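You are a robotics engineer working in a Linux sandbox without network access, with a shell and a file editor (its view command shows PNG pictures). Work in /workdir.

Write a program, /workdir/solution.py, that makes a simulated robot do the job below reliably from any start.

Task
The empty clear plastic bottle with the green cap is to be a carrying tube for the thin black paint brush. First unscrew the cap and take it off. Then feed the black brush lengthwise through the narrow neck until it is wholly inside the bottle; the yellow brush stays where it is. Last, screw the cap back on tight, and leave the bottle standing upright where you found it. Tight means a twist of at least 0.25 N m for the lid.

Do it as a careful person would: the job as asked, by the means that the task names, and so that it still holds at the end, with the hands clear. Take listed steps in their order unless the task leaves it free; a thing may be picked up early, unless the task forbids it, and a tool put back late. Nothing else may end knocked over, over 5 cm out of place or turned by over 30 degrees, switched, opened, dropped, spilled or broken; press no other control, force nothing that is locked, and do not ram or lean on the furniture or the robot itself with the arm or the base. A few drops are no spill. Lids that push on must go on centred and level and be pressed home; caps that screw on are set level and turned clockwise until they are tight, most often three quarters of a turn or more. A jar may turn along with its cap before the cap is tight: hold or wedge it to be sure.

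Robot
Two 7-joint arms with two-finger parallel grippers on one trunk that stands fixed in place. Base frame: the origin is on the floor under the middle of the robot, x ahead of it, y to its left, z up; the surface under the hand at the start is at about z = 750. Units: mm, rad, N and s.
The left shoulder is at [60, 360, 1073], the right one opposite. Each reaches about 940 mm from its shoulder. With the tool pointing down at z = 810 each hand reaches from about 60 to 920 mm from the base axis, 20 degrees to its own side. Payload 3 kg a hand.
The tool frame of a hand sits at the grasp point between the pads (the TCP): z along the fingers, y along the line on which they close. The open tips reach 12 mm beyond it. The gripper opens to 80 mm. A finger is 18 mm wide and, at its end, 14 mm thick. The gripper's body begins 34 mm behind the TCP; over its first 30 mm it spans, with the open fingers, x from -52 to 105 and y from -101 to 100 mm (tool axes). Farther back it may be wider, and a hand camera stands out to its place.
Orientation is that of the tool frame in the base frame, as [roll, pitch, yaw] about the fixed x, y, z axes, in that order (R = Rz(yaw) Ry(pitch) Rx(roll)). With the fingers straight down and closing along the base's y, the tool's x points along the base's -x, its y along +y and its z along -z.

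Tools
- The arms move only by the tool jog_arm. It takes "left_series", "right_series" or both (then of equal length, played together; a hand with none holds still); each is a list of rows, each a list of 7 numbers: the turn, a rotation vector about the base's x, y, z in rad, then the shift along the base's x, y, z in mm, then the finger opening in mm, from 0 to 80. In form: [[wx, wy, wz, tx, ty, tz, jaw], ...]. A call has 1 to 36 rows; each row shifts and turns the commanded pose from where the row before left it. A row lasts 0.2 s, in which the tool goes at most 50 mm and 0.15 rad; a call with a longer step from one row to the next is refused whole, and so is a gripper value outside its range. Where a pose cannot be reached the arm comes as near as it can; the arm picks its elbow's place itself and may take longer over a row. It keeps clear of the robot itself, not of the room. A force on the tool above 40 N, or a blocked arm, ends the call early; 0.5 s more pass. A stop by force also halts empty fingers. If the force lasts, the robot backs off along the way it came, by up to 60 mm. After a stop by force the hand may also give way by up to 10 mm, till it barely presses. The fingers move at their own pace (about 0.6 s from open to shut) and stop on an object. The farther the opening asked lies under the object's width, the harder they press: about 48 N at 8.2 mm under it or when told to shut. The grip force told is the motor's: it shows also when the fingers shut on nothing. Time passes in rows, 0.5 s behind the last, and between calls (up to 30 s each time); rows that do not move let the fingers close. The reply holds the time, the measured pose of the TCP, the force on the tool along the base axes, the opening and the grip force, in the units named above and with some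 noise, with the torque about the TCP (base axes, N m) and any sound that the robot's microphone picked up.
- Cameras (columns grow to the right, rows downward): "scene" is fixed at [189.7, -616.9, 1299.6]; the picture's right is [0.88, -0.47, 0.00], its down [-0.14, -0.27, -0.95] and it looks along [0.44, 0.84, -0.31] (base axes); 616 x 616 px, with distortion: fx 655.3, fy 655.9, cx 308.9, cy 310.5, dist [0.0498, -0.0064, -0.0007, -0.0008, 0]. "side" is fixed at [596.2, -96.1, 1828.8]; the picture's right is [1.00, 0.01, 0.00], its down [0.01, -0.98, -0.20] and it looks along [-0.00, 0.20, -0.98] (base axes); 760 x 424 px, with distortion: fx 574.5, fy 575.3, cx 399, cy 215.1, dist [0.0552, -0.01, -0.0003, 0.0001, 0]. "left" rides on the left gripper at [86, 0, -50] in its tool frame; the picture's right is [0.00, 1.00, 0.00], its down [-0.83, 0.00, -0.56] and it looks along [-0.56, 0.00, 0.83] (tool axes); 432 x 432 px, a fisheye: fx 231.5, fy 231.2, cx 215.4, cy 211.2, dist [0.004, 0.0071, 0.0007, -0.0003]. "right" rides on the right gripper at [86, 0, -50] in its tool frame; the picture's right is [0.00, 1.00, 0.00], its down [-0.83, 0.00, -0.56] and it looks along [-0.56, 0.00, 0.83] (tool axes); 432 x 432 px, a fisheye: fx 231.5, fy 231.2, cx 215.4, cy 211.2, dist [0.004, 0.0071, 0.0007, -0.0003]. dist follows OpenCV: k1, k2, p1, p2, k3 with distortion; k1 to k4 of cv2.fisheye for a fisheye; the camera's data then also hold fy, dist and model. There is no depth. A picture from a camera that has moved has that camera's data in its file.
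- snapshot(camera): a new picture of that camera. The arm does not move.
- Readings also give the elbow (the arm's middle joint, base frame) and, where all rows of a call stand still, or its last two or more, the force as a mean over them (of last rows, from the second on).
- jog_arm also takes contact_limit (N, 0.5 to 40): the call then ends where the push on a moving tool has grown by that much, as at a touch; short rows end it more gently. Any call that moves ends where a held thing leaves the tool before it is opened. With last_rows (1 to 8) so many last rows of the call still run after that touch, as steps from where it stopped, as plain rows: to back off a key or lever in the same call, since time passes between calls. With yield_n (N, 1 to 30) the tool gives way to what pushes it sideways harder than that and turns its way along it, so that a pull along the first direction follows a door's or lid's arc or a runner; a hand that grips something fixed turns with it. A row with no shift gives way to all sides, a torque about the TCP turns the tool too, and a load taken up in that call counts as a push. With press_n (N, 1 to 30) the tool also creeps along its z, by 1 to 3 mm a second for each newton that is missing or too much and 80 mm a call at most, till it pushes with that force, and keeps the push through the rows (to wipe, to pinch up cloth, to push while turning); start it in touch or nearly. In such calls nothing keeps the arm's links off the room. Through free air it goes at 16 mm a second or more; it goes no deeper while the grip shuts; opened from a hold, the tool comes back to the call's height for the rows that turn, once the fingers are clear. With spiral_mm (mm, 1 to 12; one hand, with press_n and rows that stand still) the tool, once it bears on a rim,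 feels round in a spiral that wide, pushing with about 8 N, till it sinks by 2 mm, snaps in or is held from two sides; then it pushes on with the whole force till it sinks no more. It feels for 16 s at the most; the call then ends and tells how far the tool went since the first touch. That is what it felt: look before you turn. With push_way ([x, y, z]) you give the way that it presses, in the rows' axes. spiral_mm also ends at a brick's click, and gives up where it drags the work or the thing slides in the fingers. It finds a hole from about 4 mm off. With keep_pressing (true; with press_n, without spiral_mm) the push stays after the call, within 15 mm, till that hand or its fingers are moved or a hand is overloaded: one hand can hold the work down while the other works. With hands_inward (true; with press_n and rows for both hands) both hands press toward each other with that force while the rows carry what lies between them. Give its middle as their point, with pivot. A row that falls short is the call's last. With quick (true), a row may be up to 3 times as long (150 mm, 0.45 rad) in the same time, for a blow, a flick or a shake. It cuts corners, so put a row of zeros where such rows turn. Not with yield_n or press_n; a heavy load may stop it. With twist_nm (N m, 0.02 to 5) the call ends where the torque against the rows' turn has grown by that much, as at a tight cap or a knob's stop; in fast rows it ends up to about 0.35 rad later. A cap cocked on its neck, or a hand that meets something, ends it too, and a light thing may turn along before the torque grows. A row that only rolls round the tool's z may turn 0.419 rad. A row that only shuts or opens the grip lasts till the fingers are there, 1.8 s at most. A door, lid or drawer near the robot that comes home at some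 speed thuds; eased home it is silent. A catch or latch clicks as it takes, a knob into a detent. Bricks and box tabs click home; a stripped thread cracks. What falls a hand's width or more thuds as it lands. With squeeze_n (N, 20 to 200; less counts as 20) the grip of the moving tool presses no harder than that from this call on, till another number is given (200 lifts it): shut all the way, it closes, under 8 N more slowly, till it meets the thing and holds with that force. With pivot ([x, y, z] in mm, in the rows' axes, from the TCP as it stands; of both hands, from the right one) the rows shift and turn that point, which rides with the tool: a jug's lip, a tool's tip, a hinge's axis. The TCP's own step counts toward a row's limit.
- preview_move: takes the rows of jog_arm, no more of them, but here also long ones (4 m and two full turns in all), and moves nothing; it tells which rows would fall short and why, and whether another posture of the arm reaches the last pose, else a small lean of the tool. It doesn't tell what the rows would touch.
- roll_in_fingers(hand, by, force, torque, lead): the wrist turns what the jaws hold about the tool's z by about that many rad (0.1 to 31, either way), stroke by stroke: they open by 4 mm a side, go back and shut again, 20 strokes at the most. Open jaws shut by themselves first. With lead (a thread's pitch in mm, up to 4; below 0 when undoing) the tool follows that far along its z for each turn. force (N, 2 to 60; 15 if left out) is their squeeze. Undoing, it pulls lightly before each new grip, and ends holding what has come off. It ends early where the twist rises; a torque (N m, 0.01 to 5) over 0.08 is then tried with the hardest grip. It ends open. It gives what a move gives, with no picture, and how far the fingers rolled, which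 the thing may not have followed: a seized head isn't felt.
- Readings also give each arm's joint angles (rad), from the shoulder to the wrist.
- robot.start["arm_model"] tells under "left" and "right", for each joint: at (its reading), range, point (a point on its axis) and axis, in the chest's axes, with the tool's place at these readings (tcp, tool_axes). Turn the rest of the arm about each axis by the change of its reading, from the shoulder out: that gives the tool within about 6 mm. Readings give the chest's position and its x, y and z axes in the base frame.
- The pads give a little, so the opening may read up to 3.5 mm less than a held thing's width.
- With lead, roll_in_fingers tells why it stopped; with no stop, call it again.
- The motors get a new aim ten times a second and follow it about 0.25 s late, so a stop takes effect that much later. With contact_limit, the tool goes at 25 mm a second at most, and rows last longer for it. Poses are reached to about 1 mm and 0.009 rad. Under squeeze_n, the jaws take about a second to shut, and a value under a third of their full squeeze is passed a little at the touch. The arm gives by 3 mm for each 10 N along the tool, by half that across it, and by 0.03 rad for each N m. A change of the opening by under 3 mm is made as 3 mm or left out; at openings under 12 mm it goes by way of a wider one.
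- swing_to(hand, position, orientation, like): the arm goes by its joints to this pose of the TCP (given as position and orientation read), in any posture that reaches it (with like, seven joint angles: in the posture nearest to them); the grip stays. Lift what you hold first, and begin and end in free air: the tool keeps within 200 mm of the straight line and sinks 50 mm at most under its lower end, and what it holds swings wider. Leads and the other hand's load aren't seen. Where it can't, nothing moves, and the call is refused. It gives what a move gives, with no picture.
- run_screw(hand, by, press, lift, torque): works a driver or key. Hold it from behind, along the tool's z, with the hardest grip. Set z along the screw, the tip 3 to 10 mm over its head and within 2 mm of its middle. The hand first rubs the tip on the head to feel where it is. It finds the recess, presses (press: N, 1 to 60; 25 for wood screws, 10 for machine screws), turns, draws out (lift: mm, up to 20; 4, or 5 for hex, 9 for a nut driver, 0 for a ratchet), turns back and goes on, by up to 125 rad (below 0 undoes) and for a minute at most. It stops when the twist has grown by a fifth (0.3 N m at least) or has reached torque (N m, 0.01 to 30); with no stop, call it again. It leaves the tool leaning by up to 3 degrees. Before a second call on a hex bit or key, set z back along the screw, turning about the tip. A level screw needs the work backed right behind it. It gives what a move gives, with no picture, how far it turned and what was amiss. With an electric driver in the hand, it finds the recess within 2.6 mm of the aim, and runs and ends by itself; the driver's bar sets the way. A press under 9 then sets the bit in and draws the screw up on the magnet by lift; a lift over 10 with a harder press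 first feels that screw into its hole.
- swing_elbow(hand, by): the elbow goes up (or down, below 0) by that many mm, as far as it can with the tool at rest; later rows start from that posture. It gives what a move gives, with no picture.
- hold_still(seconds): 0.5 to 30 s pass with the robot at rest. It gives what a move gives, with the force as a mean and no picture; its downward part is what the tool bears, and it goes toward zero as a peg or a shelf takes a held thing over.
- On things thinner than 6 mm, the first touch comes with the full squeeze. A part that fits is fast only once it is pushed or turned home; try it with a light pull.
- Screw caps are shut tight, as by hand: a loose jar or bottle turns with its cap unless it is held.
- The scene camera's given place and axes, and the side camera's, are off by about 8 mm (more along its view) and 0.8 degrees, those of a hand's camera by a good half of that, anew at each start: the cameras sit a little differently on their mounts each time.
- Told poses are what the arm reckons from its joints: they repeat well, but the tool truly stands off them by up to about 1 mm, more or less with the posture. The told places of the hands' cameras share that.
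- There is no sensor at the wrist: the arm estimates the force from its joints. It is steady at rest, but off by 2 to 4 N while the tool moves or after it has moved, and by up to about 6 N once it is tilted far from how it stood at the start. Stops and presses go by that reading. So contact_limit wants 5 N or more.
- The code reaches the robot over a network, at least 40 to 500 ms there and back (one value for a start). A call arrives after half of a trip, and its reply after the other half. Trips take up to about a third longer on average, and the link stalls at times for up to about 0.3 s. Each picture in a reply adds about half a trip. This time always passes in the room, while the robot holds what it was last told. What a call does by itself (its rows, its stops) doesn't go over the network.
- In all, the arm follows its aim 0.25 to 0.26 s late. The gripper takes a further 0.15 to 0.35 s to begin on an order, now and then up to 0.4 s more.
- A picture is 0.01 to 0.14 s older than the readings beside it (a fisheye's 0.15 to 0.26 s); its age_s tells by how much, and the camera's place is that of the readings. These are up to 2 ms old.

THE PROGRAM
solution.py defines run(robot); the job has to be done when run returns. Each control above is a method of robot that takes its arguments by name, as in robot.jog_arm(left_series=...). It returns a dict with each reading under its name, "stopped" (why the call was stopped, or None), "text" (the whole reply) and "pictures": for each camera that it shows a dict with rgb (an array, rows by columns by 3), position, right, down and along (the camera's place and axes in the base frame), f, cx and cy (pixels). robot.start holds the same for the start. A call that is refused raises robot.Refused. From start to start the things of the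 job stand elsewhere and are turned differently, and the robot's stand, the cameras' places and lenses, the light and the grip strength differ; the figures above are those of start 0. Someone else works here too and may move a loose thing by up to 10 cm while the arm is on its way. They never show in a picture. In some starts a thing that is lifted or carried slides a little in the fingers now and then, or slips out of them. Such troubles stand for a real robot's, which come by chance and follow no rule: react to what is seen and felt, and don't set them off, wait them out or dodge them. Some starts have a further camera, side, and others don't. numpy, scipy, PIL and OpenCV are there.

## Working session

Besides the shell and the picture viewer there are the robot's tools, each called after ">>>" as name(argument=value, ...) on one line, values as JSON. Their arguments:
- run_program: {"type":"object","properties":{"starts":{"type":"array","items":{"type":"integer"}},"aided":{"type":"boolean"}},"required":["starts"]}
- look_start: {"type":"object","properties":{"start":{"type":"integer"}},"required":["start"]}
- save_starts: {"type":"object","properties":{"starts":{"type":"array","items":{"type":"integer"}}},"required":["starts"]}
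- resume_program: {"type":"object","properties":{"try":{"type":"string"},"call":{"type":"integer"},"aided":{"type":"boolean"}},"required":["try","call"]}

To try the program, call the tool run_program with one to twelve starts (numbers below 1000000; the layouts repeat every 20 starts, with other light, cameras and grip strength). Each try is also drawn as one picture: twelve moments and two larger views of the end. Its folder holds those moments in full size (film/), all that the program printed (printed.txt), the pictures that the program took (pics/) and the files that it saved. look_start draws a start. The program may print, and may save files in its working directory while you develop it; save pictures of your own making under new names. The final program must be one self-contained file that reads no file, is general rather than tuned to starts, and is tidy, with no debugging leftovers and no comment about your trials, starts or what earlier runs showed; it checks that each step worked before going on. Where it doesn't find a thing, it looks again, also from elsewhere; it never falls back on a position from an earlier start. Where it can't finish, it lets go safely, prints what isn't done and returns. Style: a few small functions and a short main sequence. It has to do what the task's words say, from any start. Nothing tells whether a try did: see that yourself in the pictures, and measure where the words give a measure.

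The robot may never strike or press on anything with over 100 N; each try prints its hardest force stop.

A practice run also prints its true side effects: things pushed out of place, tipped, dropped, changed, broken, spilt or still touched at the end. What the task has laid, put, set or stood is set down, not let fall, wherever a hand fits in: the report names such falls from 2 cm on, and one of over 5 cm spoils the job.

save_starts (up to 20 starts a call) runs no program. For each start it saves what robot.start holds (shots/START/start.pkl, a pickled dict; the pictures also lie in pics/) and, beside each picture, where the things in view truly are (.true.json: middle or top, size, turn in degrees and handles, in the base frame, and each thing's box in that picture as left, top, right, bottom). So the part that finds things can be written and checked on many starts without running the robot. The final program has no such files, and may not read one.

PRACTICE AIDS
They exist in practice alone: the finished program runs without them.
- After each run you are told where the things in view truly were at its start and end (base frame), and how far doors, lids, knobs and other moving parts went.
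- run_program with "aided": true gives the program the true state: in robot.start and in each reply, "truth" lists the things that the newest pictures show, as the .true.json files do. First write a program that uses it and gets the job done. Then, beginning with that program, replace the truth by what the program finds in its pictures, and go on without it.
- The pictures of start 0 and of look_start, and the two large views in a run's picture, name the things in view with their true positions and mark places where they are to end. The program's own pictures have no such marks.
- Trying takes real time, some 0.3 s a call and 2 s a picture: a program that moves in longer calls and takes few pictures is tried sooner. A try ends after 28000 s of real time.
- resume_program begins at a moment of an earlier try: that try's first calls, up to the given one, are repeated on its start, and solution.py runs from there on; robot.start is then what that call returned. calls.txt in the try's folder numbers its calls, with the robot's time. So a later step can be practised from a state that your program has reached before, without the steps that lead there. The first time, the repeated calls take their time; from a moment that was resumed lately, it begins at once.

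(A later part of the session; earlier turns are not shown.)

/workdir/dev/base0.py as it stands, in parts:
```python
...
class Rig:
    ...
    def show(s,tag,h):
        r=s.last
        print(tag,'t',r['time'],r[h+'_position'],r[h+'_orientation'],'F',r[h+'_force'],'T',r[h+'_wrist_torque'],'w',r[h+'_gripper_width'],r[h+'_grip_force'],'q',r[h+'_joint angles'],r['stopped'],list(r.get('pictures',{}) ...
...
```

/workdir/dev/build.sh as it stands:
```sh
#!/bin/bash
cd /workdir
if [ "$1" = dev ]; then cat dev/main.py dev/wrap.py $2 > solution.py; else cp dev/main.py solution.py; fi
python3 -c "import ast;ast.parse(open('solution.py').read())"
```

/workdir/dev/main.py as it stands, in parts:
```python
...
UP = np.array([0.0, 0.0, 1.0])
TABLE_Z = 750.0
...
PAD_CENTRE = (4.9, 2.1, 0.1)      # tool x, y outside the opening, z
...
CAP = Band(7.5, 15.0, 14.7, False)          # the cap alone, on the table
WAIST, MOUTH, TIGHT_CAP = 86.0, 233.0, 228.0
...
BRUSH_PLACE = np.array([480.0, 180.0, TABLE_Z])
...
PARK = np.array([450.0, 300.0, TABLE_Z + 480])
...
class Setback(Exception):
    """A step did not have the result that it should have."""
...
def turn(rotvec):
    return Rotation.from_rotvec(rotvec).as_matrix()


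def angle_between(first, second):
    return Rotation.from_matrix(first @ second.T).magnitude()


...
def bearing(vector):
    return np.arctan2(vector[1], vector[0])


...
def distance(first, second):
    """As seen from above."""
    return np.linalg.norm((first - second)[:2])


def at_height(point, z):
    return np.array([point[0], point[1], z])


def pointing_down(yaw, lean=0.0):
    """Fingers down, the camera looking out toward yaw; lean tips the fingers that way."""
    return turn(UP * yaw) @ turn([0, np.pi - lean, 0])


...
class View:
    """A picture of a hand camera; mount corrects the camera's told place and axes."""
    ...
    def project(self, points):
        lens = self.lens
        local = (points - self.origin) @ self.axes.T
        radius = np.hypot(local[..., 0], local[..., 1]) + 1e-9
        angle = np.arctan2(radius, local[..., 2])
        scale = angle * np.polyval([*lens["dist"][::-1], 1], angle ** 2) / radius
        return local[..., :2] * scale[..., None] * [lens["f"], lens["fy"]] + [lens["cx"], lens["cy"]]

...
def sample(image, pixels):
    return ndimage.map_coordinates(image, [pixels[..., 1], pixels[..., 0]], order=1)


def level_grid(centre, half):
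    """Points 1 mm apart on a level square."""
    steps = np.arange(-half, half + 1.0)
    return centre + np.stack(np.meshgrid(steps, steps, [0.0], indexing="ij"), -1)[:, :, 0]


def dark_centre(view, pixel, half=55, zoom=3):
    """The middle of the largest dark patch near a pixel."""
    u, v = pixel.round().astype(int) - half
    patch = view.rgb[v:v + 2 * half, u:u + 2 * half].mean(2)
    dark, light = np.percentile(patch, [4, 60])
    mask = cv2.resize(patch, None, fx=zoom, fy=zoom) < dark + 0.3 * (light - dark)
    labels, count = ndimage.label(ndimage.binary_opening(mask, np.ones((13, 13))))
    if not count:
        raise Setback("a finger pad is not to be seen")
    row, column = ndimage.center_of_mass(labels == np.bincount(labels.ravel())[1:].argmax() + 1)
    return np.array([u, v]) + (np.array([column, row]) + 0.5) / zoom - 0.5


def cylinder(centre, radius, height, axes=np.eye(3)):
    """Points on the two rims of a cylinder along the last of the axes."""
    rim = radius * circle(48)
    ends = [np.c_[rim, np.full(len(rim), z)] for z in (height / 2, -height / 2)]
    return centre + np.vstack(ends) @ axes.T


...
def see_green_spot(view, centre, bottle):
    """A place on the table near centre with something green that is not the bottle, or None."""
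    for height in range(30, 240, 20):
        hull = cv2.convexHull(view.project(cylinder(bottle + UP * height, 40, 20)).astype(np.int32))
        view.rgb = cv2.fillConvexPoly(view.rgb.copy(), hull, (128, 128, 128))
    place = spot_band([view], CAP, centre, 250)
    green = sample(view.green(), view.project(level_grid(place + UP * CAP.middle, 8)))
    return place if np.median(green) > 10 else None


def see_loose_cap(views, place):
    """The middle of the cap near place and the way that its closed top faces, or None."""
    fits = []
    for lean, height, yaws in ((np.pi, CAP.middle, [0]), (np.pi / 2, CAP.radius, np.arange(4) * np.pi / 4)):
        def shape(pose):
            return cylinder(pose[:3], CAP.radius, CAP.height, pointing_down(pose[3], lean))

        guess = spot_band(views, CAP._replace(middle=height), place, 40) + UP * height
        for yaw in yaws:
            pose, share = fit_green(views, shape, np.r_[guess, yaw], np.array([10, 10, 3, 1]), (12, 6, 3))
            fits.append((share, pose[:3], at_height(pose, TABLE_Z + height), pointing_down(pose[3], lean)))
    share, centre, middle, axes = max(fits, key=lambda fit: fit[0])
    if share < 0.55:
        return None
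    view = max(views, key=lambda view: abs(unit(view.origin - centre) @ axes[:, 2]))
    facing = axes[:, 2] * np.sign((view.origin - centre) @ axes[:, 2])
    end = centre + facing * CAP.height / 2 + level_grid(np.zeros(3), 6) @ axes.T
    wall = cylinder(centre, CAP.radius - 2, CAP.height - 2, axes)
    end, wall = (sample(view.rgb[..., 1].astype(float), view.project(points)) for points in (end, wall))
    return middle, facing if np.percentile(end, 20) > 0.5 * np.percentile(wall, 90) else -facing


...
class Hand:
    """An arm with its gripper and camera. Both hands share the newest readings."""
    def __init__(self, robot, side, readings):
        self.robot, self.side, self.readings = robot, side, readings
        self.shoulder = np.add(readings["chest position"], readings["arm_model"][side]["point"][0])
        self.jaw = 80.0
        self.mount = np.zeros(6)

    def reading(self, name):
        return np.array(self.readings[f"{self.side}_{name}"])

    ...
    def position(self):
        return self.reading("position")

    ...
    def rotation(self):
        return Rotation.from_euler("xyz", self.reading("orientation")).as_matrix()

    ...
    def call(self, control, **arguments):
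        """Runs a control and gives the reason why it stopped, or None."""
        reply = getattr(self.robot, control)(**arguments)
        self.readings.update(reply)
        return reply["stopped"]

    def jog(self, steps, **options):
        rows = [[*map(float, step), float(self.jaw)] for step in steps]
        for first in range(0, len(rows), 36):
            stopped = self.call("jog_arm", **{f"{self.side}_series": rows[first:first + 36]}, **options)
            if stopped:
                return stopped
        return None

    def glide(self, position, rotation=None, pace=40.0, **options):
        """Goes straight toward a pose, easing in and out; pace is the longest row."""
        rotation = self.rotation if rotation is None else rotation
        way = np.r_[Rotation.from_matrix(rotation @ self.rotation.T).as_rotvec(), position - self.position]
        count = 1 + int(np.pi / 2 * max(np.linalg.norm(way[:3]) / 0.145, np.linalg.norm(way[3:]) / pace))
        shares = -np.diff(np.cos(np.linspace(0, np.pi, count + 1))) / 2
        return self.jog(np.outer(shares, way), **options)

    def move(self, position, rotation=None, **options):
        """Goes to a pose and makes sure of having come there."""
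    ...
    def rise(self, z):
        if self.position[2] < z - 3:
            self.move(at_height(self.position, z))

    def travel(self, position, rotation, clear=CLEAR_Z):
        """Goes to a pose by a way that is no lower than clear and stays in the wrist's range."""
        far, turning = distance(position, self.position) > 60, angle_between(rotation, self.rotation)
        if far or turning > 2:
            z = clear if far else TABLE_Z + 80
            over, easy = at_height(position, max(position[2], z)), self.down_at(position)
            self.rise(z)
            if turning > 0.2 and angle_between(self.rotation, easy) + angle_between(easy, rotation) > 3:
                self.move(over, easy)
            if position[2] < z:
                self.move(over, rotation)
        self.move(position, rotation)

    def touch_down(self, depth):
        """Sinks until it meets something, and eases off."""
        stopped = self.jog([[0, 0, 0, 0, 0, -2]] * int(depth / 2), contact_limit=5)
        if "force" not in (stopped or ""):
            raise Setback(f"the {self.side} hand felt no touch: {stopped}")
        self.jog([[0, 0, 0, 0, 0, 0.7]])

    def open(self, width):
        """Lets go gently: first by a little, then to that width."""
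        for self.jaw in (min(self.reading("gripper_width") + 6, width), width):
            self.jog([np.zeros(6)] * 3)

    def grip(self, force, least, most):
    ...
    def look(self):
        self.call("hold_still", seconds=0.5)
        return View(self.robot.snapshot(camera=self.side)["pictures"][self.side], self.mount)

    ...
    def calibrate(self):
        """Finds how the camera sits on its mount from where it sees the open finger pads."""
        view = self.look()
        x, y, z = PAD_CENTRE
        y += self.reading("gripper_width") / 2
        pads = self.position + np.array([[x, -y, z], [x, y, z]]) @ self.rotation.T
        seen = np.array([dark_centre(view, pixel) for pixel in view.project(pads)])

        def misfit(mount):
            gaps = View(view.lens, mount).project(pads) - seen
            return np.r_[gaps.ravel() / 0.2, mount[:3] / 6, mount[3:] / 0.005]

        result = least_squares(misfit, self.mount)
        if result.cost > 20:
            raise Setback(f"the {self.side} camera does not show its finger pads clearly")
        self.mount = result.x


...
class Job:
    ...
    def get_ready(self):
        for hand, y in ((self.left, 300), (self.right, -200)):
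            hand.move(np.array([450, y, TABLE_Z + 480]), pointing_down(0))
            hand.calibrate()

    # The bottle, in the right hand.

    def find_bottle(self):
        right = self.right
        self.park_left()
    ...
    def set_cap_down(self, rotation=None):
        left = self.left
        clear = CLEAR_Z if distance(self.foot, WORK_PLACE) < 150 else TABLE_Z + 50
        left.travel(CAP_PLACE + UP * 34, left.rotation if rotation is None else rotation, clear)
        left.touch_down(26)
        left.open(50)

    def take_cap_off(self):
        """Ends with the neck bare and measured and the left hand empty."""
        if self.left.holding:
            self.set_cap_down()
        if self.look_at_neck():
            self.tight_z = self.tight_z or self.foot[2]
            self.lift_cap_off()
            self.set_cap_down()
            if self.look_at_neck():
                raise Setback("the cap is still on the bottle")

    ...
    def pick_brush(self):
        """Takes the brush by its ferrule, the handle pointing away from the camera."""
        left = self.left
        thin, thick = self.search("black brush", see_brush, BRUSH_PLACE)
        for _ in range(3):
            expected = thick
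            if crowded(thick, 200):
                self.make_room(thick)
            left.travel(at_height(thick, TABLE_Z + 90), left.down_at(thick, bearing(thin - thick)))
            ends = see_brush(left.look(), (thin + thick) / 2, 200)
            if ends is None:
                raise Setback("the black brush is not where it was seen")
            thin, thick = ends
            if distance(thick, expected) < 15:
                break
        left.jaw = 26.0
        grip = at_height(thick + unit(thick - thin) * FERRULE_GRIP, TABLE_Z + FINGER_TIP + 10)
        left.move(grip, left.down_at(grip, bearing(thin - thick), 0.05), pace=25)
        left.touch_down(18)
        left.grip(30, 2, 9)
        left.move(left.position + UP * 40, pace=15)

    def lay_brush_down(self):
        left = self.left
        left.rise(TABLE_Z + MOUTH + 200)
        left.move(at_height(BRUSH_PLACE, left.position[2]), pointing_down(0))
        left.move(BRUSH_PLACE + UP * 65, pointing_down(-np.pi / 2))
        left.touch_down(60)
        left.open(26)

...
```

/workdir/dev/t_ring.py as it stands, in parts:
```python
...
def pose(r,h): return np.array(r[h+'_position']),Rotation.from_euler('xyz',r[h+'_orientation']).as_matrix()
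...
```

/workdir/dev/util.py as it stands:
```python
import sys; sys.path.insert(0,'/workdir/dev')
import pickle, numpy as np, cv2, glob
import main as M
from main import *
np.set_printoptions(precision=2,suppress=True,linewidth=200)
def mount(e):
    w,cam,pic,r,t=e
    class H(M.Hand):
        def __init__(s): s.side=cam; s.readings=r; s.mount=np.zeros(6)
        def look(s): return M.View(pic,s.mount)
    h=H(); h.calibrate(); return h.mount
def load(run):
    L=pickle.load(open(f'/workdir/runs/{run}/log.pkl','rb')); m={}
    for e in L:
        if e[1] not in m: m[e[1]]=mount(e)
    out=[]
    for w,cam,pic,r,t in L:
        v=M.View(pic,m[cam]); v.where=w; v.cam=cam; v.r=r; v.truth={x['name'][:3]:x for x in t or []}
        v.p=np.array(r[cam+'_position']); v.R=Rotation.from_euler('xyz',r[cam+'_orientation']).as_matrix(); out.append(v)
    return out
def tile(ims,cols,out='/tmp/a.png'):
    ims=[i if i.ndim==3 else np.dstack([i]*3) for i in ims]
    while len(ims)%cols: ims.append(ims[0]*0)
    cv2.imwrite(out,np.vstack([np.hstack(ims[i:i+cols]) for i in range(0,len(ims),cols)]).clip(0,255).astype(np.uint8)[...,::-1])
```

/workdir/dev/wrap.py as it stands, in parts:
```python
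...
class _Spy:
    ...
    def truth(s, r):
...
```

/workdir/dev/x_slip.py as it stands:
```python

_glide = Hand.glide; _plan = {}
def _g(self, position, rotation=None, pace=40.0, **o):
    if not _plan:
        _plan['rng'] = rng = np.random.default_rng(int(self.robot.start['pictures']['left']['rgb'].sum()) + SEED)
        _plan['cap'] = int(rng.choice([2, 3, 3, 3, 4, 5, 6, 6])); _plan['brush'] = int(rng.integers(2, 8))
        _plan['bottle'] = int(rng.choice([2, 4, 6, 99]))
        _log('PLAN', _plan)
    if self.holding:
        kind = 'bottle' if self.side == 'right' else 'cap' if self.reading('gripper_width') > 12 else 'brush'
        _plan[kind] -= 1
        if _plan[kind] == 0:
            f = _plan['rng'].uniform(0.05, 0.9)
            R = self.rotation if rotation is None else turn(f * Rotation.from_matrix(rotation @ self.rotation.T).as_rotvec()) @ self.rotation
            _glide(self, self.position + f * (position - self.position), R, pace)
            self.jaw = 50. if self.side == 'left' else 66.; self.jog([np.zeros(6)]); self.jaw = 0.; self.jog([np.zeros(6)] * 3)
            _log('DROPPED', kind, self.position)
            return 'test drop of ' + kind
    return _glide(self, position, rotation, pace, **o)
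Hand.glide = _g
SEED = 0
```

```bash
cd /workdir; for r in runs/015_start4[0-7] runs/016_start4[89] runs/017_start5[34678]; do grep -A7 "brush_inside snap" $r/log.txt | grep " q " | tail -3 | sed -e 's/.* L \(\[[^]]*\]\).* q \(\[[^]]*\]\).*/\1 \2/' | tr '\n' ' ' | cut -c1-200; echo; done; python3 - <<'E'
import re,glob,numpy as np
lo=np.array([-2.86,-1.73,-2.86,0.105,-2.86,-0.576,-3.65]);hi=np.array([2.86,1.73,2.86,3.04,2.86,3.12,2.08])
from collections import defaultdict
D=defaultdict(list)
for f in glob.glob('runs/01[2-7]*/log.txt'):
    if '017_start55' in f: continue
    for l in open(f):
        m=re.match(r' *\d+ t\d+ (\S+) \S+ ([LR]) .* q (\[[^]]*\])',l)
        if m: D[m[2],m[1].split('/')[-1]].append(eval(m[3]))
for k in sorted(D):
    a=np.array(D[k]); print(k,len(a),a.min(0).tolist(),a.max(0).tolist())
E
```

```text
[500.5, -188.4, 1031.3] [0.5, 0.6, 0.5, 1.4, -0.3, 1.2, -0.7] [500.4, -188.6, 1031.4] [0.7, 0.5, 0.3, 1.4, -0.2, 1.2, 0.7] [500.5, -188.6, 1031.3] [0.7, 0.5, 0.3, 1.4, -0.2, 1.2, 0.7] 

[498.9, -190.0, 1030.7] [0.7, 0.5, 0.2, 1.4, -0.1, 1.2, -0.8] [499.2, -189.9, 1030.6] [0.9, 0.5, 0.0, 1.4, -0.0, 1.2, 0.6] [498.2, -189.2, 1030.5] [0.9, 0.5, 0.0, 1.4, -0.0, 1.2, 0.6] 

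[497.0, -185.8, 1032.7] [0.4, 0.6, 0.7, 1.4, -0.4, 1.2, -0.7] [498.6, -185.5, 1031.7] [0.5, 0.6, 0.5, 1.4, -0.3, 1.2, 0.7] [497.6, -185.9, 1031.4] [0.5, 0.6, 0.5, 1.5, -0.3, 1.2, 0.7] 

[499.4, -191.6, 1031.0] [0.7, 0.5, 0.2, 1.4, -0.1, 1.2, -0.8] [499.1, -192.0, 1031.3] [0.9, 0.5, -0.0, 1.4, 0.0, 1.2, 0.6] [499.0, -191.0, 1031.1] [0.9, 0.5, -0.0, 1.4, 0.0, 1.2, 0.6] 

[500.7, -190.7, 1032.1] [1.4, 0.6, -0.6, 1.4, 0.4, 1.2, -1.1] [500.6, -190.7, 1032.0] [1.5, 0.7, -0.9, 1.4, 0.5, 1.3, 0.3] [500.6, -190.7, 1032.1] [1.5, 0.7, -0.9, 1.4, 0.5, 1.3, 0.3] 


[499.1, -187.8, 1030.6] [0.9, 0.5, 0.0, 1.4, -0.0, 1.2, -0.9] [498.7, -187.9, 1030.9] [1.0, 0.5, -0.2, 1.4, 0.1, 1.2, 0.5] [499.9, -187.0, 1029.8] [1.1, 0.5, -0.2, 1.4, 0.1, 1.2, 0.5] 

[499.0, -189.9, 1031.2] [0.5, 0.6, 0.5, 1.4, -0.3, 1.2, -0.8] [498.4, -190.1, 1032.1] [0.7, 0.5, 0.2, 1.4, -0.1, 1.2, 0.7] [499.1, -189.5, 1032.0] [0.7, 0.5, 0.2, 1.4, -0.1, 1.2, 0.7] 



[500.5, -190.3, 1030.1] [0.8, 0.5, 0.2, 1.4, -0.1, 1.2, -0.8] [500.3, -188.3, 1030.4] [0.9, 0.5, -0.1, 1.4, 0.0, 1.2, 0.6] [500.6, -189.6, 1029.7] [0.7, 0.5, 0.2, 1.4, -0.1, 1.2, -1.1] 

[499.9, -188.4, 1031.4] [0.9, 0.5, 0.1, 1.4, -0.0, 1.2, -0.9] [497.8, -188.6, 1032.8] [1.0, 0.5, -0.2, 1.4, 0.1, 1.2, 0.5] [500.2, -188.0, 1032.9] [0.8, 0.5, 0.1, 1.4, -0.1, 1.2, -1.2] 

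[499.1, -189.9, 1032.1] [0.7, 0.5, 0.3, 1.4, -0.1, 1.2, -0.8] [499.4, -191.2, 1031.8] [0.9, 0.5, 0.0, 1.4, -0.0, 1.2, 0.6] [499.4, -191.1, 1031.9] [0.7, 0.5, 0.3, 1.4, -0.2, 1.2, -1.1] 

[499.1, -187.1, 1032.4] [0.7, 0.5, 0.3, 1.4, -0.2, 1.2, -0.8] [497.8, -187.6, 1031.9] [0.8, 0.5, 0.1, 1.4, -0.0, 1.2, 0.6] [497.7, -187.4, 1031.7] [0.6, 0.5, 0.4, 1.4, -0.2, 1.2, -1.1] 

[499.1, -187.0, 1031.8] [0.9, 0.5, 0.0, 1.4, -0.0, 1.2, -0.9] [498.8, -187.6, 1031.1] [1.0, 0.5, -0.2, 1.4, 0.1, 1.2, 0.5] [498.8, -187.3, 1031.5] [0.8, 0.5, 0.1, 1.4, -0.0, 1.2, -1.2] 

('L', 'aim_brush') 38 [0.0, 0.1, -0.4, 1.8, 1.6, 1.0, 1.0] [1.0, 0.3, 0.7, 2.1, 1.8, 1.3, 1.1]
('L', 'feed_brush') 237 [-0.4, -0.6, -0.7, 1.5, -0.2, 0.4, -2.0] [1.0, 0.6, 0.7, 2.7, 2.0, 1.9, 1.1]
('L', 'fetch_cap') 6 [0.6, 0.3, 0.0, 2.0, -0.2, -0.0, 0.0] [0.8, 0.7, 0.1, 2.0, -0.1, 0.4, 0.2]
('L', 'find_brush') 16 [0.1, -0.3, 0.2, 2.4, 0.1, 1.0, 0.3] [0.2, -0.3, 0.3, 2.4, 0.1, 1.0, 0.4]
('L', 'find_cap') 47 [-0.0, 0.2, -0.7, 0.4, -0.9, 0.6, -1.7] [1.3, 1.1, 0.9, 1.9, 0.7, 1.7, 0.7]
('L', 'get_ready') 40 [0.1, -0.5, -0.2, 2.2, -0.1, 1.5, 0.1] [0.4, -0.5, 0.1, 2.2, 0.0, 1.5, 0.3]
('L', 'grip_cap') 178 [-1.9, -1.0, -0.4, 1.2, -1.6, -0.2, -3.6] [1.0, 1.5, 2.5, 2.6, 0.8, 1.8, 2.1]
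('L', 'lift_cap_off') 70 [0.6, 0.5, -0.2, 1.4, -0.3, 1.1, -1.2] [1.1, 0.6, 0.4, 1.5, 0.1, 1.2, 1.9]
('L', 'look_at_neck') 508 [-1.6, -1.0, -0.9, 1.4, -0.7, 1.0, -1.8] [1.5, 0.8, 2.2, 2.0, 1.0, 1.5, 1.6]
('L', 'park_left') 161 [-1.1, -0.9, -0.4, 1.3, -1.6, 1.1, -3.6] [0.6, 1.5, 1.6, 2.3, 0.6, 1.7, 0.3]
('L', 'pick_brush') 236 [-0.2, -0.6, -0.4, 1.5, -0.9, 0.1, -2.0] [0.8, 0.9, 0.7, 2.8, 0.5, 1.2, 1.8]
('L', 'pick_cap') 102 [-1.8, -1.0, -0.3, 1.1, -0.9, 0.3, -1.9] [0.8, 1.0, 2.4, 2.7, 1.0, 1.3, 0.9]
('L', 'put_cap_on') 55 [-1.5, -0.9, -0.0, 1.5, -0.6, 1.1, -2.2] [0.9, 0.8, 2.0, 1.5, 0.8, 1.3, -0.4]
('L', 'search') 136 [-1.6, -0.7, -0.9, 0.8, -0.5, 0.7, -0.9] [1.4, 1.0, 2.0, 2.4, 1.1, 1.5, 1.0]
('L', 'seat_cap') 183 [-1.7, -0.7, -0.6, 1.1, -0.7, 0.8, -1.8] [1.3, 0.8, 2.3, 2.5, 0.6, 1.3, -0.8]
('L', 'set_cap_down') 403 [-0.7, -0.1, -0.6, 1.4, -1.6, -0.1, -3.6] [1.4, 1.5, 1.4, 2.3, 1.2, 1.5, 2.1]
('L', 'unscrew_cap') 157 [0.3, 0.5, -0.6, 1.4, -0.5, 1.1, -1.9] [1.4, 0.7, 0.7, 1.5, 0.3, 1.2, 2.1]
('R', 'face_bottle') 128 [-0.5, 0.2, -0.5, 1.8, 0.7, 1.1, 0.3] [0.2, 0.5, 0.2, 2.3, 2.0, 2.3, 0.8]
('R', 'find_bottle') 48 [-0.1, -0.7, -0.1, 1.3, -0.2, 1.5, -0.1] [0.4, 0.3, 0.5, 2.3, 0.1, 1.6, 0.8]
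('R', 'get_ready') 40 [0.0, -0.5, 0.1, 2.1, 0.0, 1.5, 0.2] [0.3, -0.4, 0.3, 2.1, 0.1, 1.5, 0.4]
('R', 'release_bottle') 139 [-0.4, 0.6, -0.5, 1.4, 0.7, 1.1, -0.1] [0.2, 1.0, 0.2, 2.4, 2.1, 2.0, 0.5]
('R', 'stand_bottle') 475 [-0.5, 0.6, -0.5, 1.4, 0.8, 1.1, -0.1] [0.3, 1.0, 0.2, 2.4, 2.1, 1.9, 0.5]
('R', 'take_bottle') 100 [-0.3, 0.2, -0.3, 1.4, 0.8, 1.1, 0.0] [0.3, 1.0, 0.1, 2.4, 2.1, 2.2, 0.8]
```

```bash
cd /workdir; cat > /tmp/c3.py <<'E'
import sys; sys.path.insert(0,'/workdir/dev')
from util import *
V=load('017_start42')
for i,v in enumerate(V):
    if i>14 and i<32: print(i,v.where[8:],v.p.round(),{k:(np.round(t['centre']).tolist(),t['yaw']) for k,t in v.truth.items() if k in('yel','lid','bru')})
tile([V[i].rgb for i in (22,23,24,25)],4)
E
python3 /tmp/c3.py; ls runs/017_start42; grep -i "side eff\|pushed" -r runs/017_start42/*.txt | head
```

```text
15 feed_brush/pick_brush [629. -23. 840.] {'lid': ([595.0, 178.0, 758.0], -5.0), 'yel': ([740.0, 188.0, 753.0], 13.0)}
16 feed_brush [ 501. -193.  837.] {'lid': ([595.0, 178.0, 758.0], -5.0), 'yel': ([740.0, 188.0, 753.0], 13.0)}
17 feed_brush/aim_brush [ 501. -178. 1188.] {'lid': ([595.0, 178.0, 758.0], -5.0)}
18 feed_brush/brush_inside [ 501. -193.  837.] {'lid': ([595.0, 178.0, 758.0], -5.0)}
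19 feed_brush/brush_inside [ 501. -193.  837.] {'lid': ([595.0, 178.0, 758.0], -5.0)}
20 put_cap_on/take_cap_off/look_at_neck [ 498. -188. 1032.] {'lid': ([595.0, 178.0, 758.0], -5.0)}
21 put_cap_on/take_cap_off/look_at_neck [ 498. -188. 1032.] {'lid': ([595.0, 178.0, 758.0], -5.0)}
22 put_cap_on/pick_cap/search [ 590.  -50. 1060.] {'lid': ([595.0, 178.0, 758.0], -5.0), 'yel': ([740.0, 188.0, 753.0], 13.0)}
23 put_cap_on/pick_cap [594. 179. 820.] {'lid': ([595.0, 178.0, 758.0], -5.0), 'yel': ([740.0, 188.0, 753.0], 13.0)}
24 put_cap_on/pick_cap [594. 179. 820.] {'lid': ([595.0, 178.0, 758.0], -5.0), 'yel': ([740.0, 188.0, 753.0], 13.0)}
25 put_cap_on/pick_cap/search [ 590.  -50. 1061.] {'lid': ([587.0, -56.0, 766.0], 160.0), 'yel': ([740.0, 188.0, 753.0], 13.0)}
26 put_cap_on/pick_cap [588. -60. 820.] {'lid': ([587.0, -56.0, 766.0], 160.0), 'yel': ([740.0, 188.0, 753.0], 13.0)}
27 put_cap_on/pick_cap [588. -60. 820.] {'lid': ([587.0, -56.0, 766.0], 160.0), 'yel': ([740.0, 188.0, 753.0], 13.0)}
28 put_cap_on/pick_cap/search [ 590.  -50. 1059.] {'lid': ([591.0, -46.0, 758.0], -164.0), 'yel': ([740.0, 188.0, 753.0], 13.0)}
29 put_cap_on/pick_cap [590. -48. 821.] {'lid': ([591.0, -46.0, 758.0], -164.0), 'yel': ([740.0, 188.0, 753.0], 13.0)}
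30 put_cap_on/pick_cap [590. -48. 821.] {'lid': ([591.0, -46.0, 758.0], -164.0), 'yel': ([740.0, 188.0, 753.0], 13.0)}
31 put_cap_on/pick_cap/look_at_neck [ 499. -190. 1029.] {'lid': ([591.0, -46.0, 758.0], -164.0)}
calls.txt
film
film.png
log.pkl
log.txt
pics
printed.txt
solution.py
```

View /tmp/a.png

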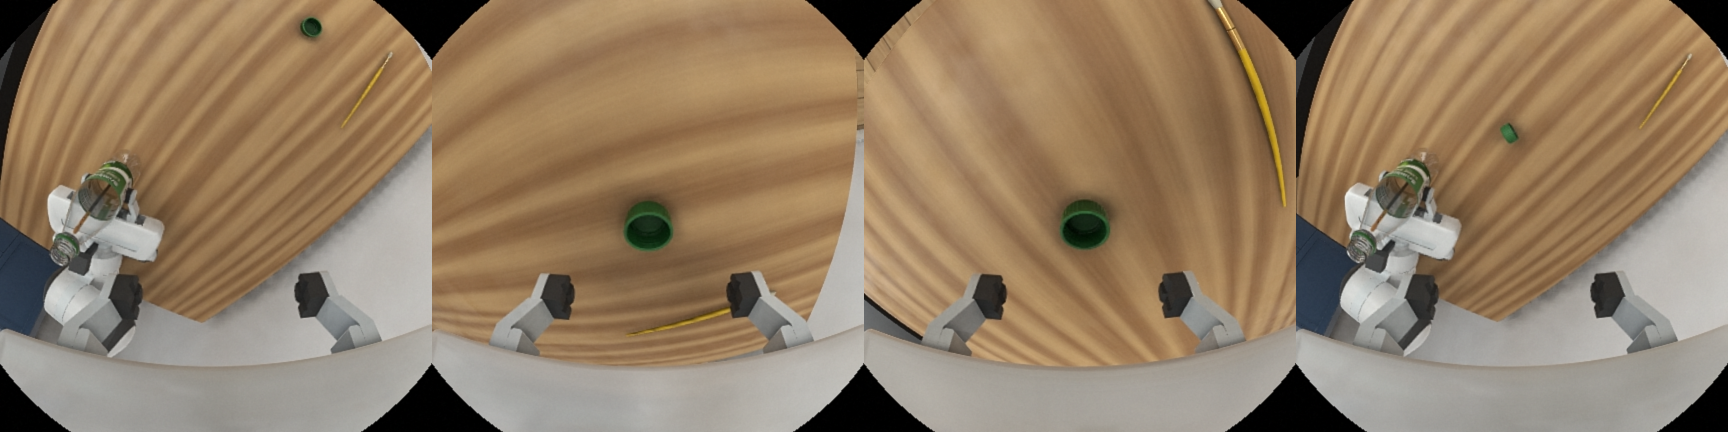

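```bash
cd /workdir; sed -i 's/i>14 and i<32/i<16/' /tmp/c3.py; sed -i "s/'yel','lid','bru'/'yel','lid','bla'/" /tmp/c3.py; python3 /tmp/c3.py | cut -c1-220; grep -n "DROPPED\|SETBACK\|heard" runs/017_start42/log.txt | sed -e 's/ q \[[^]]*\]//' | cut -c1-170
```

```text
0 get_ready [ 450.  300. 1230.] {'bla': ([480.0, 100.0, 753.0], -180.0), 'lid': ([408.0, -231.0, 978.0], -144.0)}
1 get_ready [ 450. -200. 1230.] {'bla': ([480.0, 100.0, 753.0], -180.0), 'lid': ([408.0, -231.0, 978.0], -144.0)}
2 take_cap_off/look_at_neck/stand_bottle/take_bottle/find_bottle [ 450. -200. 1230.] {'bla': ([480.0, 100.0, 753.0], -180.0), 'lid': ([408.0, -231.0, 978.0], -144.0)}
3 take_cap_off/look_at_neck/stand_bottle/take_bottle/face_bottle [ 468. -347. 1110.] {'bla': ([480.0, 100.0, 753.0], -180.0), 'lid': ([408.0, -231.0, 978.0], -144.0)}
4 take_cap_off/look_at_neck/stand_bottle/take_bottle/face_bottle [ 446. -309. 1005.] {'bla': ([480.0, 100.0, 753.0], -180.0), 'lid': ([408.0, -231.0, 978.0], -144.0)}
5 take_cap_off/look_at_neck [ 500. -190. 1030.] {'bla': ([480.0, 100.0, 753.0], -180.0), 'lid': ([499.0, -190.0, 980.0], -157.0), 'yel': ([620.0, 140.0, 753.0], -180.0)}
6 take_cap_off/look_at_neck [ 500. -190. 1029.] {'bla': ([480.0, 100.0, 753.0], -180.0), 'lid': ([499.0, -190.0, 980.0], -157.0), 'yel': ([620.0, 140.0, 753.0], -180.0)}
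7 take_cap_off/look_at_neck [ 498. -190. 1032.] {'bla': ([480.0, 100.0, 753.0], -180.0), 'lid': ([595.0, 178.0, 758.0], -5.0)}
8 take_cap_off/look_at_neck [ 498. -190. 1032.] {'bla': ([480.0, 100.0, 753.0], -180.0), 'lid': ([595.0, 178.0, 758.0], -5.0)}
9 feed_brush/pick_brush/search [ 480.  180. 1060.] {'bla': ([480.0, 100.0, 753.0], -180.0), 'lid': ([595.0, 178.0, 758.0], -5.0), 'yel': ([740.0, 188.0, 753.0], 13.0)}
10 feed_brush/pick_brush [480. 145. 841.] {'bla': ([480.0, 100.0, 753.0], -180.0), 'lid': ([595.0, 178.0, 758.0], -5.0), 'yel': ([740.0, 188.0, 753.0], 13.0)}
11 feed_brush [ 501. -193.  837.] {'bla': ([477.0, 166.0, 971.0], -13.0), 'lid': ([595.0, 178.0, 758.0], -5.0), 'yel': ([740.0, 188.0, 753.0], 13.0)}
12 feed_brush/brush_inside [ 501. -193.  837.] {'bla': ([586.0, -45.0, 753.0], -63.0), 'lid': ([595.0, 178.0, 758.0], -5.0)}
13 feed_brush/pick_brush/search [ 481.  180. 1060.] {'bla': ([586.0, -45.0, 753.0], -63.0), 'lid': ([595.0, 178.0, 758.0], -5.0), 'yel': ([740.0, 188.0, 753.0], 13.0)}
14 feed_brush/pick_brush/search [ 450.  -60. 1060.] {'bla': ([586.0, -45.0, 753.0], -63.0), 'lid': ([595.0, 178.0, 758.0], -5.0)}
15 feed_brush/pick_brush [629. -23. 840.] {'bla': ([586.0, -45.0, 753.0], -63.0), 'lid': ([595.0, 178.0, 758.0], -5.0), 'yel': ([740.0, 188.0, 753.0], 13.0)}
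47: 37 t88 attempt/take_cap_off/set_cap_down jog_ L [519.9, -155.2, 1029.9] w 49.6 F [1.1, 0.5, -1.1] Tz 0.03  ['heard: thud'] 
49:DROPPED cap [ 519.9 -155.2 1030. ]
50:SETBACK the left hand was stopped: test drop of cap
79: 63 t137 attempt/feed_brush/aim_brush jog_ L [494.9, -81.7, 1187.4] w 50.2 F [-4.0, -0.3, -0.2] Tz 0.26  ['heard: thud'] 
81:DROPPED brush [ 494.3  -81.9 1187.3]
82:SETBACK the left hand was stopped: test drop of brush
120: 97 t208 attempt/feed_brush jog_ L [502.9, -178.9, 1001.2] w 10.6 F [-2.5, -0.5, -0.9] Tz 0.25  ['heard: thud'] 
```

```bash
cd /workdir; for s in 57 58; do grep -n -B4 -A2 "above 40\|over 40\|40 N" runs/017_start$s/log.txt | sed -e 's/attempt\///' | cut -c1-330 | head -12; echo; done; grep -h "STOP" runs/01[2-7]*/log.txt | sed -e 's/.*STOP//' -e 's/[0-9.]\+/N/g' | sort | uniq -c | sort -rn | cut -c1-250
```

```text
91- 73 feed_brush/pick_brush snap left #12
92-      truth soda[500, -188, 868] y-120 t0  | blac[480, 200, 753] y180 t89  | lid[590, -49, 758] y-127 t0 
93-       see_brush [[478.97, 114.0, 753.0], [479.2, 245.01, 753.0]]
94- 74 t161 feed_brush/pick_brush jog_ L [479.1, 256.6, 772.3] w 26.4 F [-2.7, 0.6, 1.2] Tz 0.04 q [0.1, 0.4, 0.1, 2.6, 0.1, 0.2, -1.5]   
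95: 75 t163 feed_brush/pick_brush jog_ L [478.9, 256.7, 762.9] w 26.4 F [-0.7, 0.3, 0.1] Tz -0.04 q [0.2, 0.4, 0.1, 2.6, 0.1, 0.2, -1.5] {'contact_limit': 5} ['stops so far: 1, the hardest at 40 N'] STOP stopped in row 7 (left hand): the force on the tool passed its limit at 40 N (the readings are from after the stop); the comma
96: 76 t164 feed_brush/pick_brush jog_ L [478.9, 256.8, 763.9] w 26.4 F [-0.9, 0.4, -0.4] Tz -0.11 q [0.2, 0.4, 0.1, 2.6, 0.1, 0.2, -1.5]  ['stops so far: 1, the hardest at 40 N'] 
97: 77 t166 feed_brush/pick_brush jog_ L [478.9, 256.7, 763.9] w 4.6 F [-0.9, 0.4, -0.4] Tz -0.11 q [0.2, 0.4, 0.1, 2.6, 0.1, 0.2, -1.5] {'squeeze_n': 30} ['stops so far: 1, the hardest at 40 N'] 
98: 78 t168 feed_brush/pick_brush jog_ L [478.7, 256.7, 803.0] w 4.6 F [-0.7, 0.1, -0.2] Tz 0.03 q [0.1, 0.3, 0.1, 2.6, 0.1, 0.3, -1.5]  ['stops so far: 1, the hardest at 40 N'] 
99: 79 t170 feed_brush jog_ L [478.8, 256.5, 1030.2] w 4.6 F [-1.1, 1.1, -0.6] Tz -0.05 q [0.1, -0.3, 0.1, 2.5, 0.1, 0.9, -1.4]  ['stops so far: 1, the hardest at 40 N'] 
100: 80 t175 feed_brush jog_ L [480.9, 180.5, 1030.0] w 4.6 F [-1.2, 1.4, 1.0] Tz 0.0 q [0.0, -0.2, 0.4, 2.4, 0.1, 0.9, 0.3]  ['stops so far: 1, the hardest at 40 N'] 
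101: 81 t180 feed_brush jog_ L [480.4, 180.3, 1029.9] w 4.6 F [-3.4, 1.0, 4.0] Tz 0.7 q [-0.2, 0.2, 0.1, 2.4, 1.3, 1.7, 0.6]  ['stops so far: 1, the hardest at 40 N'] 
102- 83 feed_brush snap right #13

65- 51 feed_brush/pick_brush snap left #10
66-      truth soda[500, -188, 868] y156 t0  | blac[480, 150, 753] y180 t89  | lid[760, 101, 758] y156 t180 
67-       see_brush [[479.04, 61.0, 753.0], [479.72, 195.01, 753.0]]
68- 52 t118 feed_brush/pick_brush jog_ L [480.0, 207.6, 772.4] w 25.9 F [-0.2, -1.1, 0.4] Tz 0.2 q [0.2, 0.4, 0.1, 2.6, 0.0, 0.2, -1.3]   
69: 53 t120 feed_brush/pick_brush jog_ L [480.0, 207.7, 763.0] w 25.9 F [-0.2, -0.7, 0.0] Tz 0.1 q [0.2, 0.4, 0.1, 2.5, 0.0, 0.2, -1.3] {'contact_limit': 5} ['stops so far: 1, the hardest at 40 N'] STOP stopped in row 7 (left hand): the force on the tool passed its limit at 40 N (the readings are from after the stop); the comman
70: 54 t121 feed_brush/pick_brush jog_ L [480.3, 207.5, 763.9] w 25.9 F [0.1, 0.1, -0.6] Tz 0.06 q [0.2, 0.4, 0.1, 2.5, 0.0, 0.2, -1.3]  ['stops so far: 1, the hardest at 40 N'] 
71: 55 t124 feed_brush/pick_brush jog_ L [480.2, 207.5, 763.9] w 4.6 F [0.1, 0.0, -0.5] Tz 0.06 q [0.2, 0.4, 0.1, 2.5, 0.0, 0.2, -1.3] {'squeeze_n': 30} ['stops so far: 1, the hardest at 40 N'] 
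72: 56 t126 feed_brush/pick_brush jog_ L [479.5, 207.7, 803.2] w 4.6 F [0.2, -1.0, 0.7] Tz 0.04 q [0.2, 0.3, 0.1, 2.6, 0.0, 0.3, -1.3]  ['stops so far: 1, the hardest at 40 N'] 
73: 57 t130 feed_brush jog_ L [479.9, 180.1, 1030.6] w 4.6 F [0.0, -0.3, 0.3] Tz -0.06 q [0.2, -0.2, 0.2, 2.4, 0.0, 0.9, 0.4]  ['stops so far: 1, the hardest at 40 N'] 
74: 58 t135 feed_brush jog_ L [480.0, 180.1, 1030.2] w 4.6 F [-0.4, -3.4, -1.8] Tz -0.04 q [0.0, 0.2, -0.1, 2.4, 1.3, 1.8, 0.6]  ['stops so far: 1, the hardest at 40 N'] 
75- 60 feed_brush snap right #11
76-      truth soda[500, -188, 868] y156 t0  | blac[477, 167, 973] y-13 t4 inL[-57.2, -0.3, 13.2] | lid[760, 101, 758] y156 t180 

    118  stopped in row N (right hand): the force on the tool changed by as much as was asked; the commanded pose now lies on the row's line, as far along as the tool got
    108  stopped in row N (left hand): the force on the tool changed by as much as was asked; the commanded pose now lies on the row's line, as far along as the tool got
     44  it has come off its thread and is still held
     21  the twist at the wrist rose to the torque asked for
      8  stopped in row N (left hand): the held thing left the tool; the commanded pose is now the measured one
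      3  stopped in row N (left hand): the force on the tool passed its limit at N N (the readings are from after the stop); the commanded pose is now the measured one
      2  it turns too hard, or the strokes slip, at about N N m
```

```bash
cd /workdir; cp dev/main.py dev/main_B1.py; python3 - <<'E'
s=open('dev/main.py').read()
def rep(a,b):
    global s
    assert s.count(a)==1,(s.count(a),a)
    s=s.replace(a,b)
rep('''    end = centre + facing * CAP.height / 2 + level_grid(np.zeros(3), 6) @ axes.T
    wall = cylinder(centre, CAP.radius - 2, CAP.height - 2, axes)
    end, wall = (sample(view.rgb[..., 1].astype(float), view.project(points)) for points in (end, wall))
    return middle, facing if np.percentile(end, 20) > 0.5 * np.percentile(wall, 90) else -facing
''','''    end, light = centre + facing * CAP.height / 2, view.rgb[..., 1].astype(float)
    inner = sample(light, view.project(end + level_grid(np.zeros(3), 6) @ axes.T))
    rim = sample(light, view.project(cylinder(end, CAP.radius - 1.5, 0, axes)))
    closed = np.percentile(inner, 20) > 0.6 * np.percentile(rim, 70)
    return middle, facing if closed else -facing
''')
rep('''    for height in range(30, 240, 20):
        hull = cv2.convexHull(view.project(cylinder(bottle + UP * height, 40, 20)).astype(np.int32))
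        view.rgb = cv2.fillConvexPoly(view.rgb.copy(), hull, (128, 128, 128))
''','''    view.rgb = view.rgb * (view.rgb[..., 1:2] > view.rgb[..., :1])
    for height in range(30, 240, 20):
        hull = cv2.convexHull(view.project(cylinder(bottle + UP * height, 40, 20)).astype(np.int32))
        view.rgb = cv2.fillConvexPoly(view.rgb.copy(), hull, (0, 0, 0))
''')
rep('''        self.shoulder = np.add(readings["chest position"], readings["arm_model"][side]["point"][0])
''','''        self.model = readings["arm_model"][side]
        self.shoulder = np.add(readings["chest position"], self.model["point"][0])
''')
rep('''        far, turning = distance(position, self.position) > 60, angle_between(rotation, self.rotation)
''','''        if self.rotation[2, 2] > -0.3:
            self.rise(clear)
            self.move(self.position, pointing_down(bearing(-self.rotation[:, 2])))
        far, turning = distance(position, self.position) > 60, angle_between(rotation, self.rotation)
''')
rep('''    def touch_down(self, depth):
        """Sinks until it meets something, and eases off."""
        stopped = self.jog([[0, 0, 0, 0, 0, -2]] * int(depth / 2), contact_limit=5)
''','''    def unwind(self, position):
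        """If a joint is at the end of its range, swings high to that place in the starting posture."""
        if np.abs(self.reading("joint angles")[:, None] - self.model["range"]).min() < 0.03:
            self.glide(at_height(self.position, position[2]))
            self.call("swing_to", hand=self.side, position=position.tolist(),
                      orientation=[np.pi, 0, np.pi], like=self.model["at"])

    def touch_down(self, depth, pace=2):
        """Sinks until it meets something, and eases off."""
        stopped = self.jog([[0, 0, 0, 0, 0, -pace]] * (depth // pace), contact_limit=5)
''')
rep('''        for self.jaw in (min(self.reading("gripper_width") + 6, width), width):
            self.jog([np.zeros(6)] * 3)
''','''        for jaw in (min(self.reading("gripper_width") + 6, width), width):
            self.jaw = jaw
            self.jog([np.zeros(6)] * 3)
''')
rep('''    if not count:
        raise Setback("a finger pad is not to be seen")
''','''    if not count:
        return pixel + half
''')
rep('''"""The middle of the largest dark patch near a pixel."""''','''"""The middle of the largest dark patch near a pixel; with no patch, a pixel far off."""''')
rep('''        """Finds how the camera sits on its mount from where it sees the open finger pads."""
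''','''        """Finds how the camera sits on its mount from the open finger pads. Tells whether they show."""
''')
rep('''        result = least_squares(misfit, self.mount)
        if result.cost > 20:
            raise Setback(f"the {self.side} camera does not show its finger pads clearly")
        self.mount = result.x
''','''        result = least_squares(misfit, np.zeros(6))
        self.mount = result.x
        return result.cost < 20
''')
rep('''        view = self.look()
        x, y, z = PAD_CENTRE
''','''        view = View(self.look().lens, np.zeros(6))
        x, y, z = PAD_CENTRE
''')
rep('''        for hand, y in ((self.left, 300), (self.right, -200)):
            hand.move(np.array([450, y, TABLE_Z + 480]), pointing_down(0))
            hand.calibrate()
''','''        for hand, y in ((self.left, 300), (self.right, -200)):
            for x, yaw in ((450, 0), (350, 0), (550, -0.8), (550, 0.8)):
                hand.move(np.array([x, y, PARK[2]]), pointing_down(yaw))
                if hand.calibrate():
                    break
            else:
                raise Setback(f"the {hand.side} camera does not show its finger pads clearly")
''')
rep('''        left.touch_down(18)
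''','''        left.touch_down(18, pace=1)
''')
rep('''        left.rise(TABLE_Z + MOUTH + 200)
        left.move(at_height(BRUSH_PLACE, left.position[2]), pointing_down(0))
        left.move(BRUSH_PLACE + UP * 65, pointing_down(-np.pi / 2))
        left.touch_down(60)
''','''        left.travel(BRUSH_PLACE + UP * 200, pointing_down(0), TABLE_Z + MOUTH + 200)
        left.move(BRUSH_PLACE + UP * 65, pointing_down(-np.pi / 2))
        left.touch_down(60, pace=1)
''')
rep('''            try:
                step()
''','''            try:
                self.left.unwind(PARK)
                step()
''')
rep('''        if self.left.holding:
            self.set_cap_down() if self.left.reading("gripper_width") > 12 else self.lay_brush_down()
''','''        if self.left.holding and self.left.reading("gripper_width") > 12:
            self.set_cap_down()
        elif self.left.holding:
            self.lay_brush_down()
''')
open('dev/main.py','w').write(s)
E
cat > /tmp/c4.py <<'E'
import sys; sys.path.insert(0,'/workdir/dev')
from util import *
import os,copy
from multiprocessing import Pool
def f(run):
    out=[]
    try: V=load(run)
    except Exception as e: return out
    for i,v in enumerate(V):
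        if v.cam=='left' and abs(v.p[2]-1060)<5 and v.R[2,2]<-0.95 and 'sod' in v.truth:
            b=at_height(np.array(v.truth['sod']['centre']),750)
            r=see_green_spot(copy.copy(v),at_height(v.p,750),b)
            t=v.truth.get('lid'); 
            tc=np.array(t['centre']) if t else None
            inwin= t is not None and np.abs(tc-v.p)[:2].max()<245 and tc[2]<775
            out.append((run,i,None if r is None else r[:2].tolist(),None if t is None else tc.round().tolist(),inwin,None if r is None or t is None else round(distance(r,tc))))
    return out
R=sum(Pool(4).map(f,[r for r in sorted(os.listdir('runs')) if int(r[:3])>=12 and os.path.exists(f'runs/{r}/log.pkl')]),[])
bad=[r for r in R if (r[2] is None and r[4]) or (r[2] is not None and (r[5] is None or r[5]>20))]
print(len(R),len(bad), sum(r[2] is not None for r in R))
for r in bad: print(r)
E
python3 /tmp/c4.py; awk 'length>110' dev/main.py
```

```text
86 0 67
LOOKOUTS = np.array([[x, y, TABLE_Z] for x, y in [(450, -60), (680, -100), (520, -220), (680, 170), (380, 170)]])
        return cylinder(position + rotation @ pose[:3], CAP.radius, CAP.height, rotation @ turn([*pose[3:], 0]))
```

```bash
cd /workdir; python3 - <<'E'
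s=open('dev/main.py').read()
def rep(a,b):
    global s
    assert s.count(a)==1,(s.count(a),a)
    s=s.replace(a,b)
rep('''LOOKOUTS = np.array([[x, y, TABLE_Z] for x, y in [(450, -60), (680, -100), (520, -220), (680, 170), (380, 170)]])
''','''LOOKOUTS = np.c_[[450, 680, 520, 680, 380], [-60, -100, -220, 170, 170], [TABLE_Z] * 5]
''')
rep('''        return cylinder(position + rotation @ pose[:3], CAP.radius, CAP.height, rotation @ turn([*pose[3:], 0]))
''','''        axes = rotation @ turn([*pose[3:], 0])
        return cylinder(position + rotation @ pose[:3], CAP.radius, CAP.height, axes)
''')
open('dev/main.py','w').write(s)
E
cat > dev/x_unw.py <<'E'

_unw = Hand.unwind
def _u(self, position):
    keep = self.model
    if self.readings['time'] > 30 and int(self.robot.start['pictures']['left']['rgb'].sum()) % 2:
        self.model = dict(keep, range=np.c_[self.reading("joint angles"), self.reading("joint angles")])
    _unw(self, position); self.model = keep
Hand.unwind = _u
E
sed -i 's/^SEED = .*/SEED = 1/' dev/x_slip.py; dev/build.sh dev "dev/x_slip.py dev/x_unw.py"
```

```text
(no output)
```

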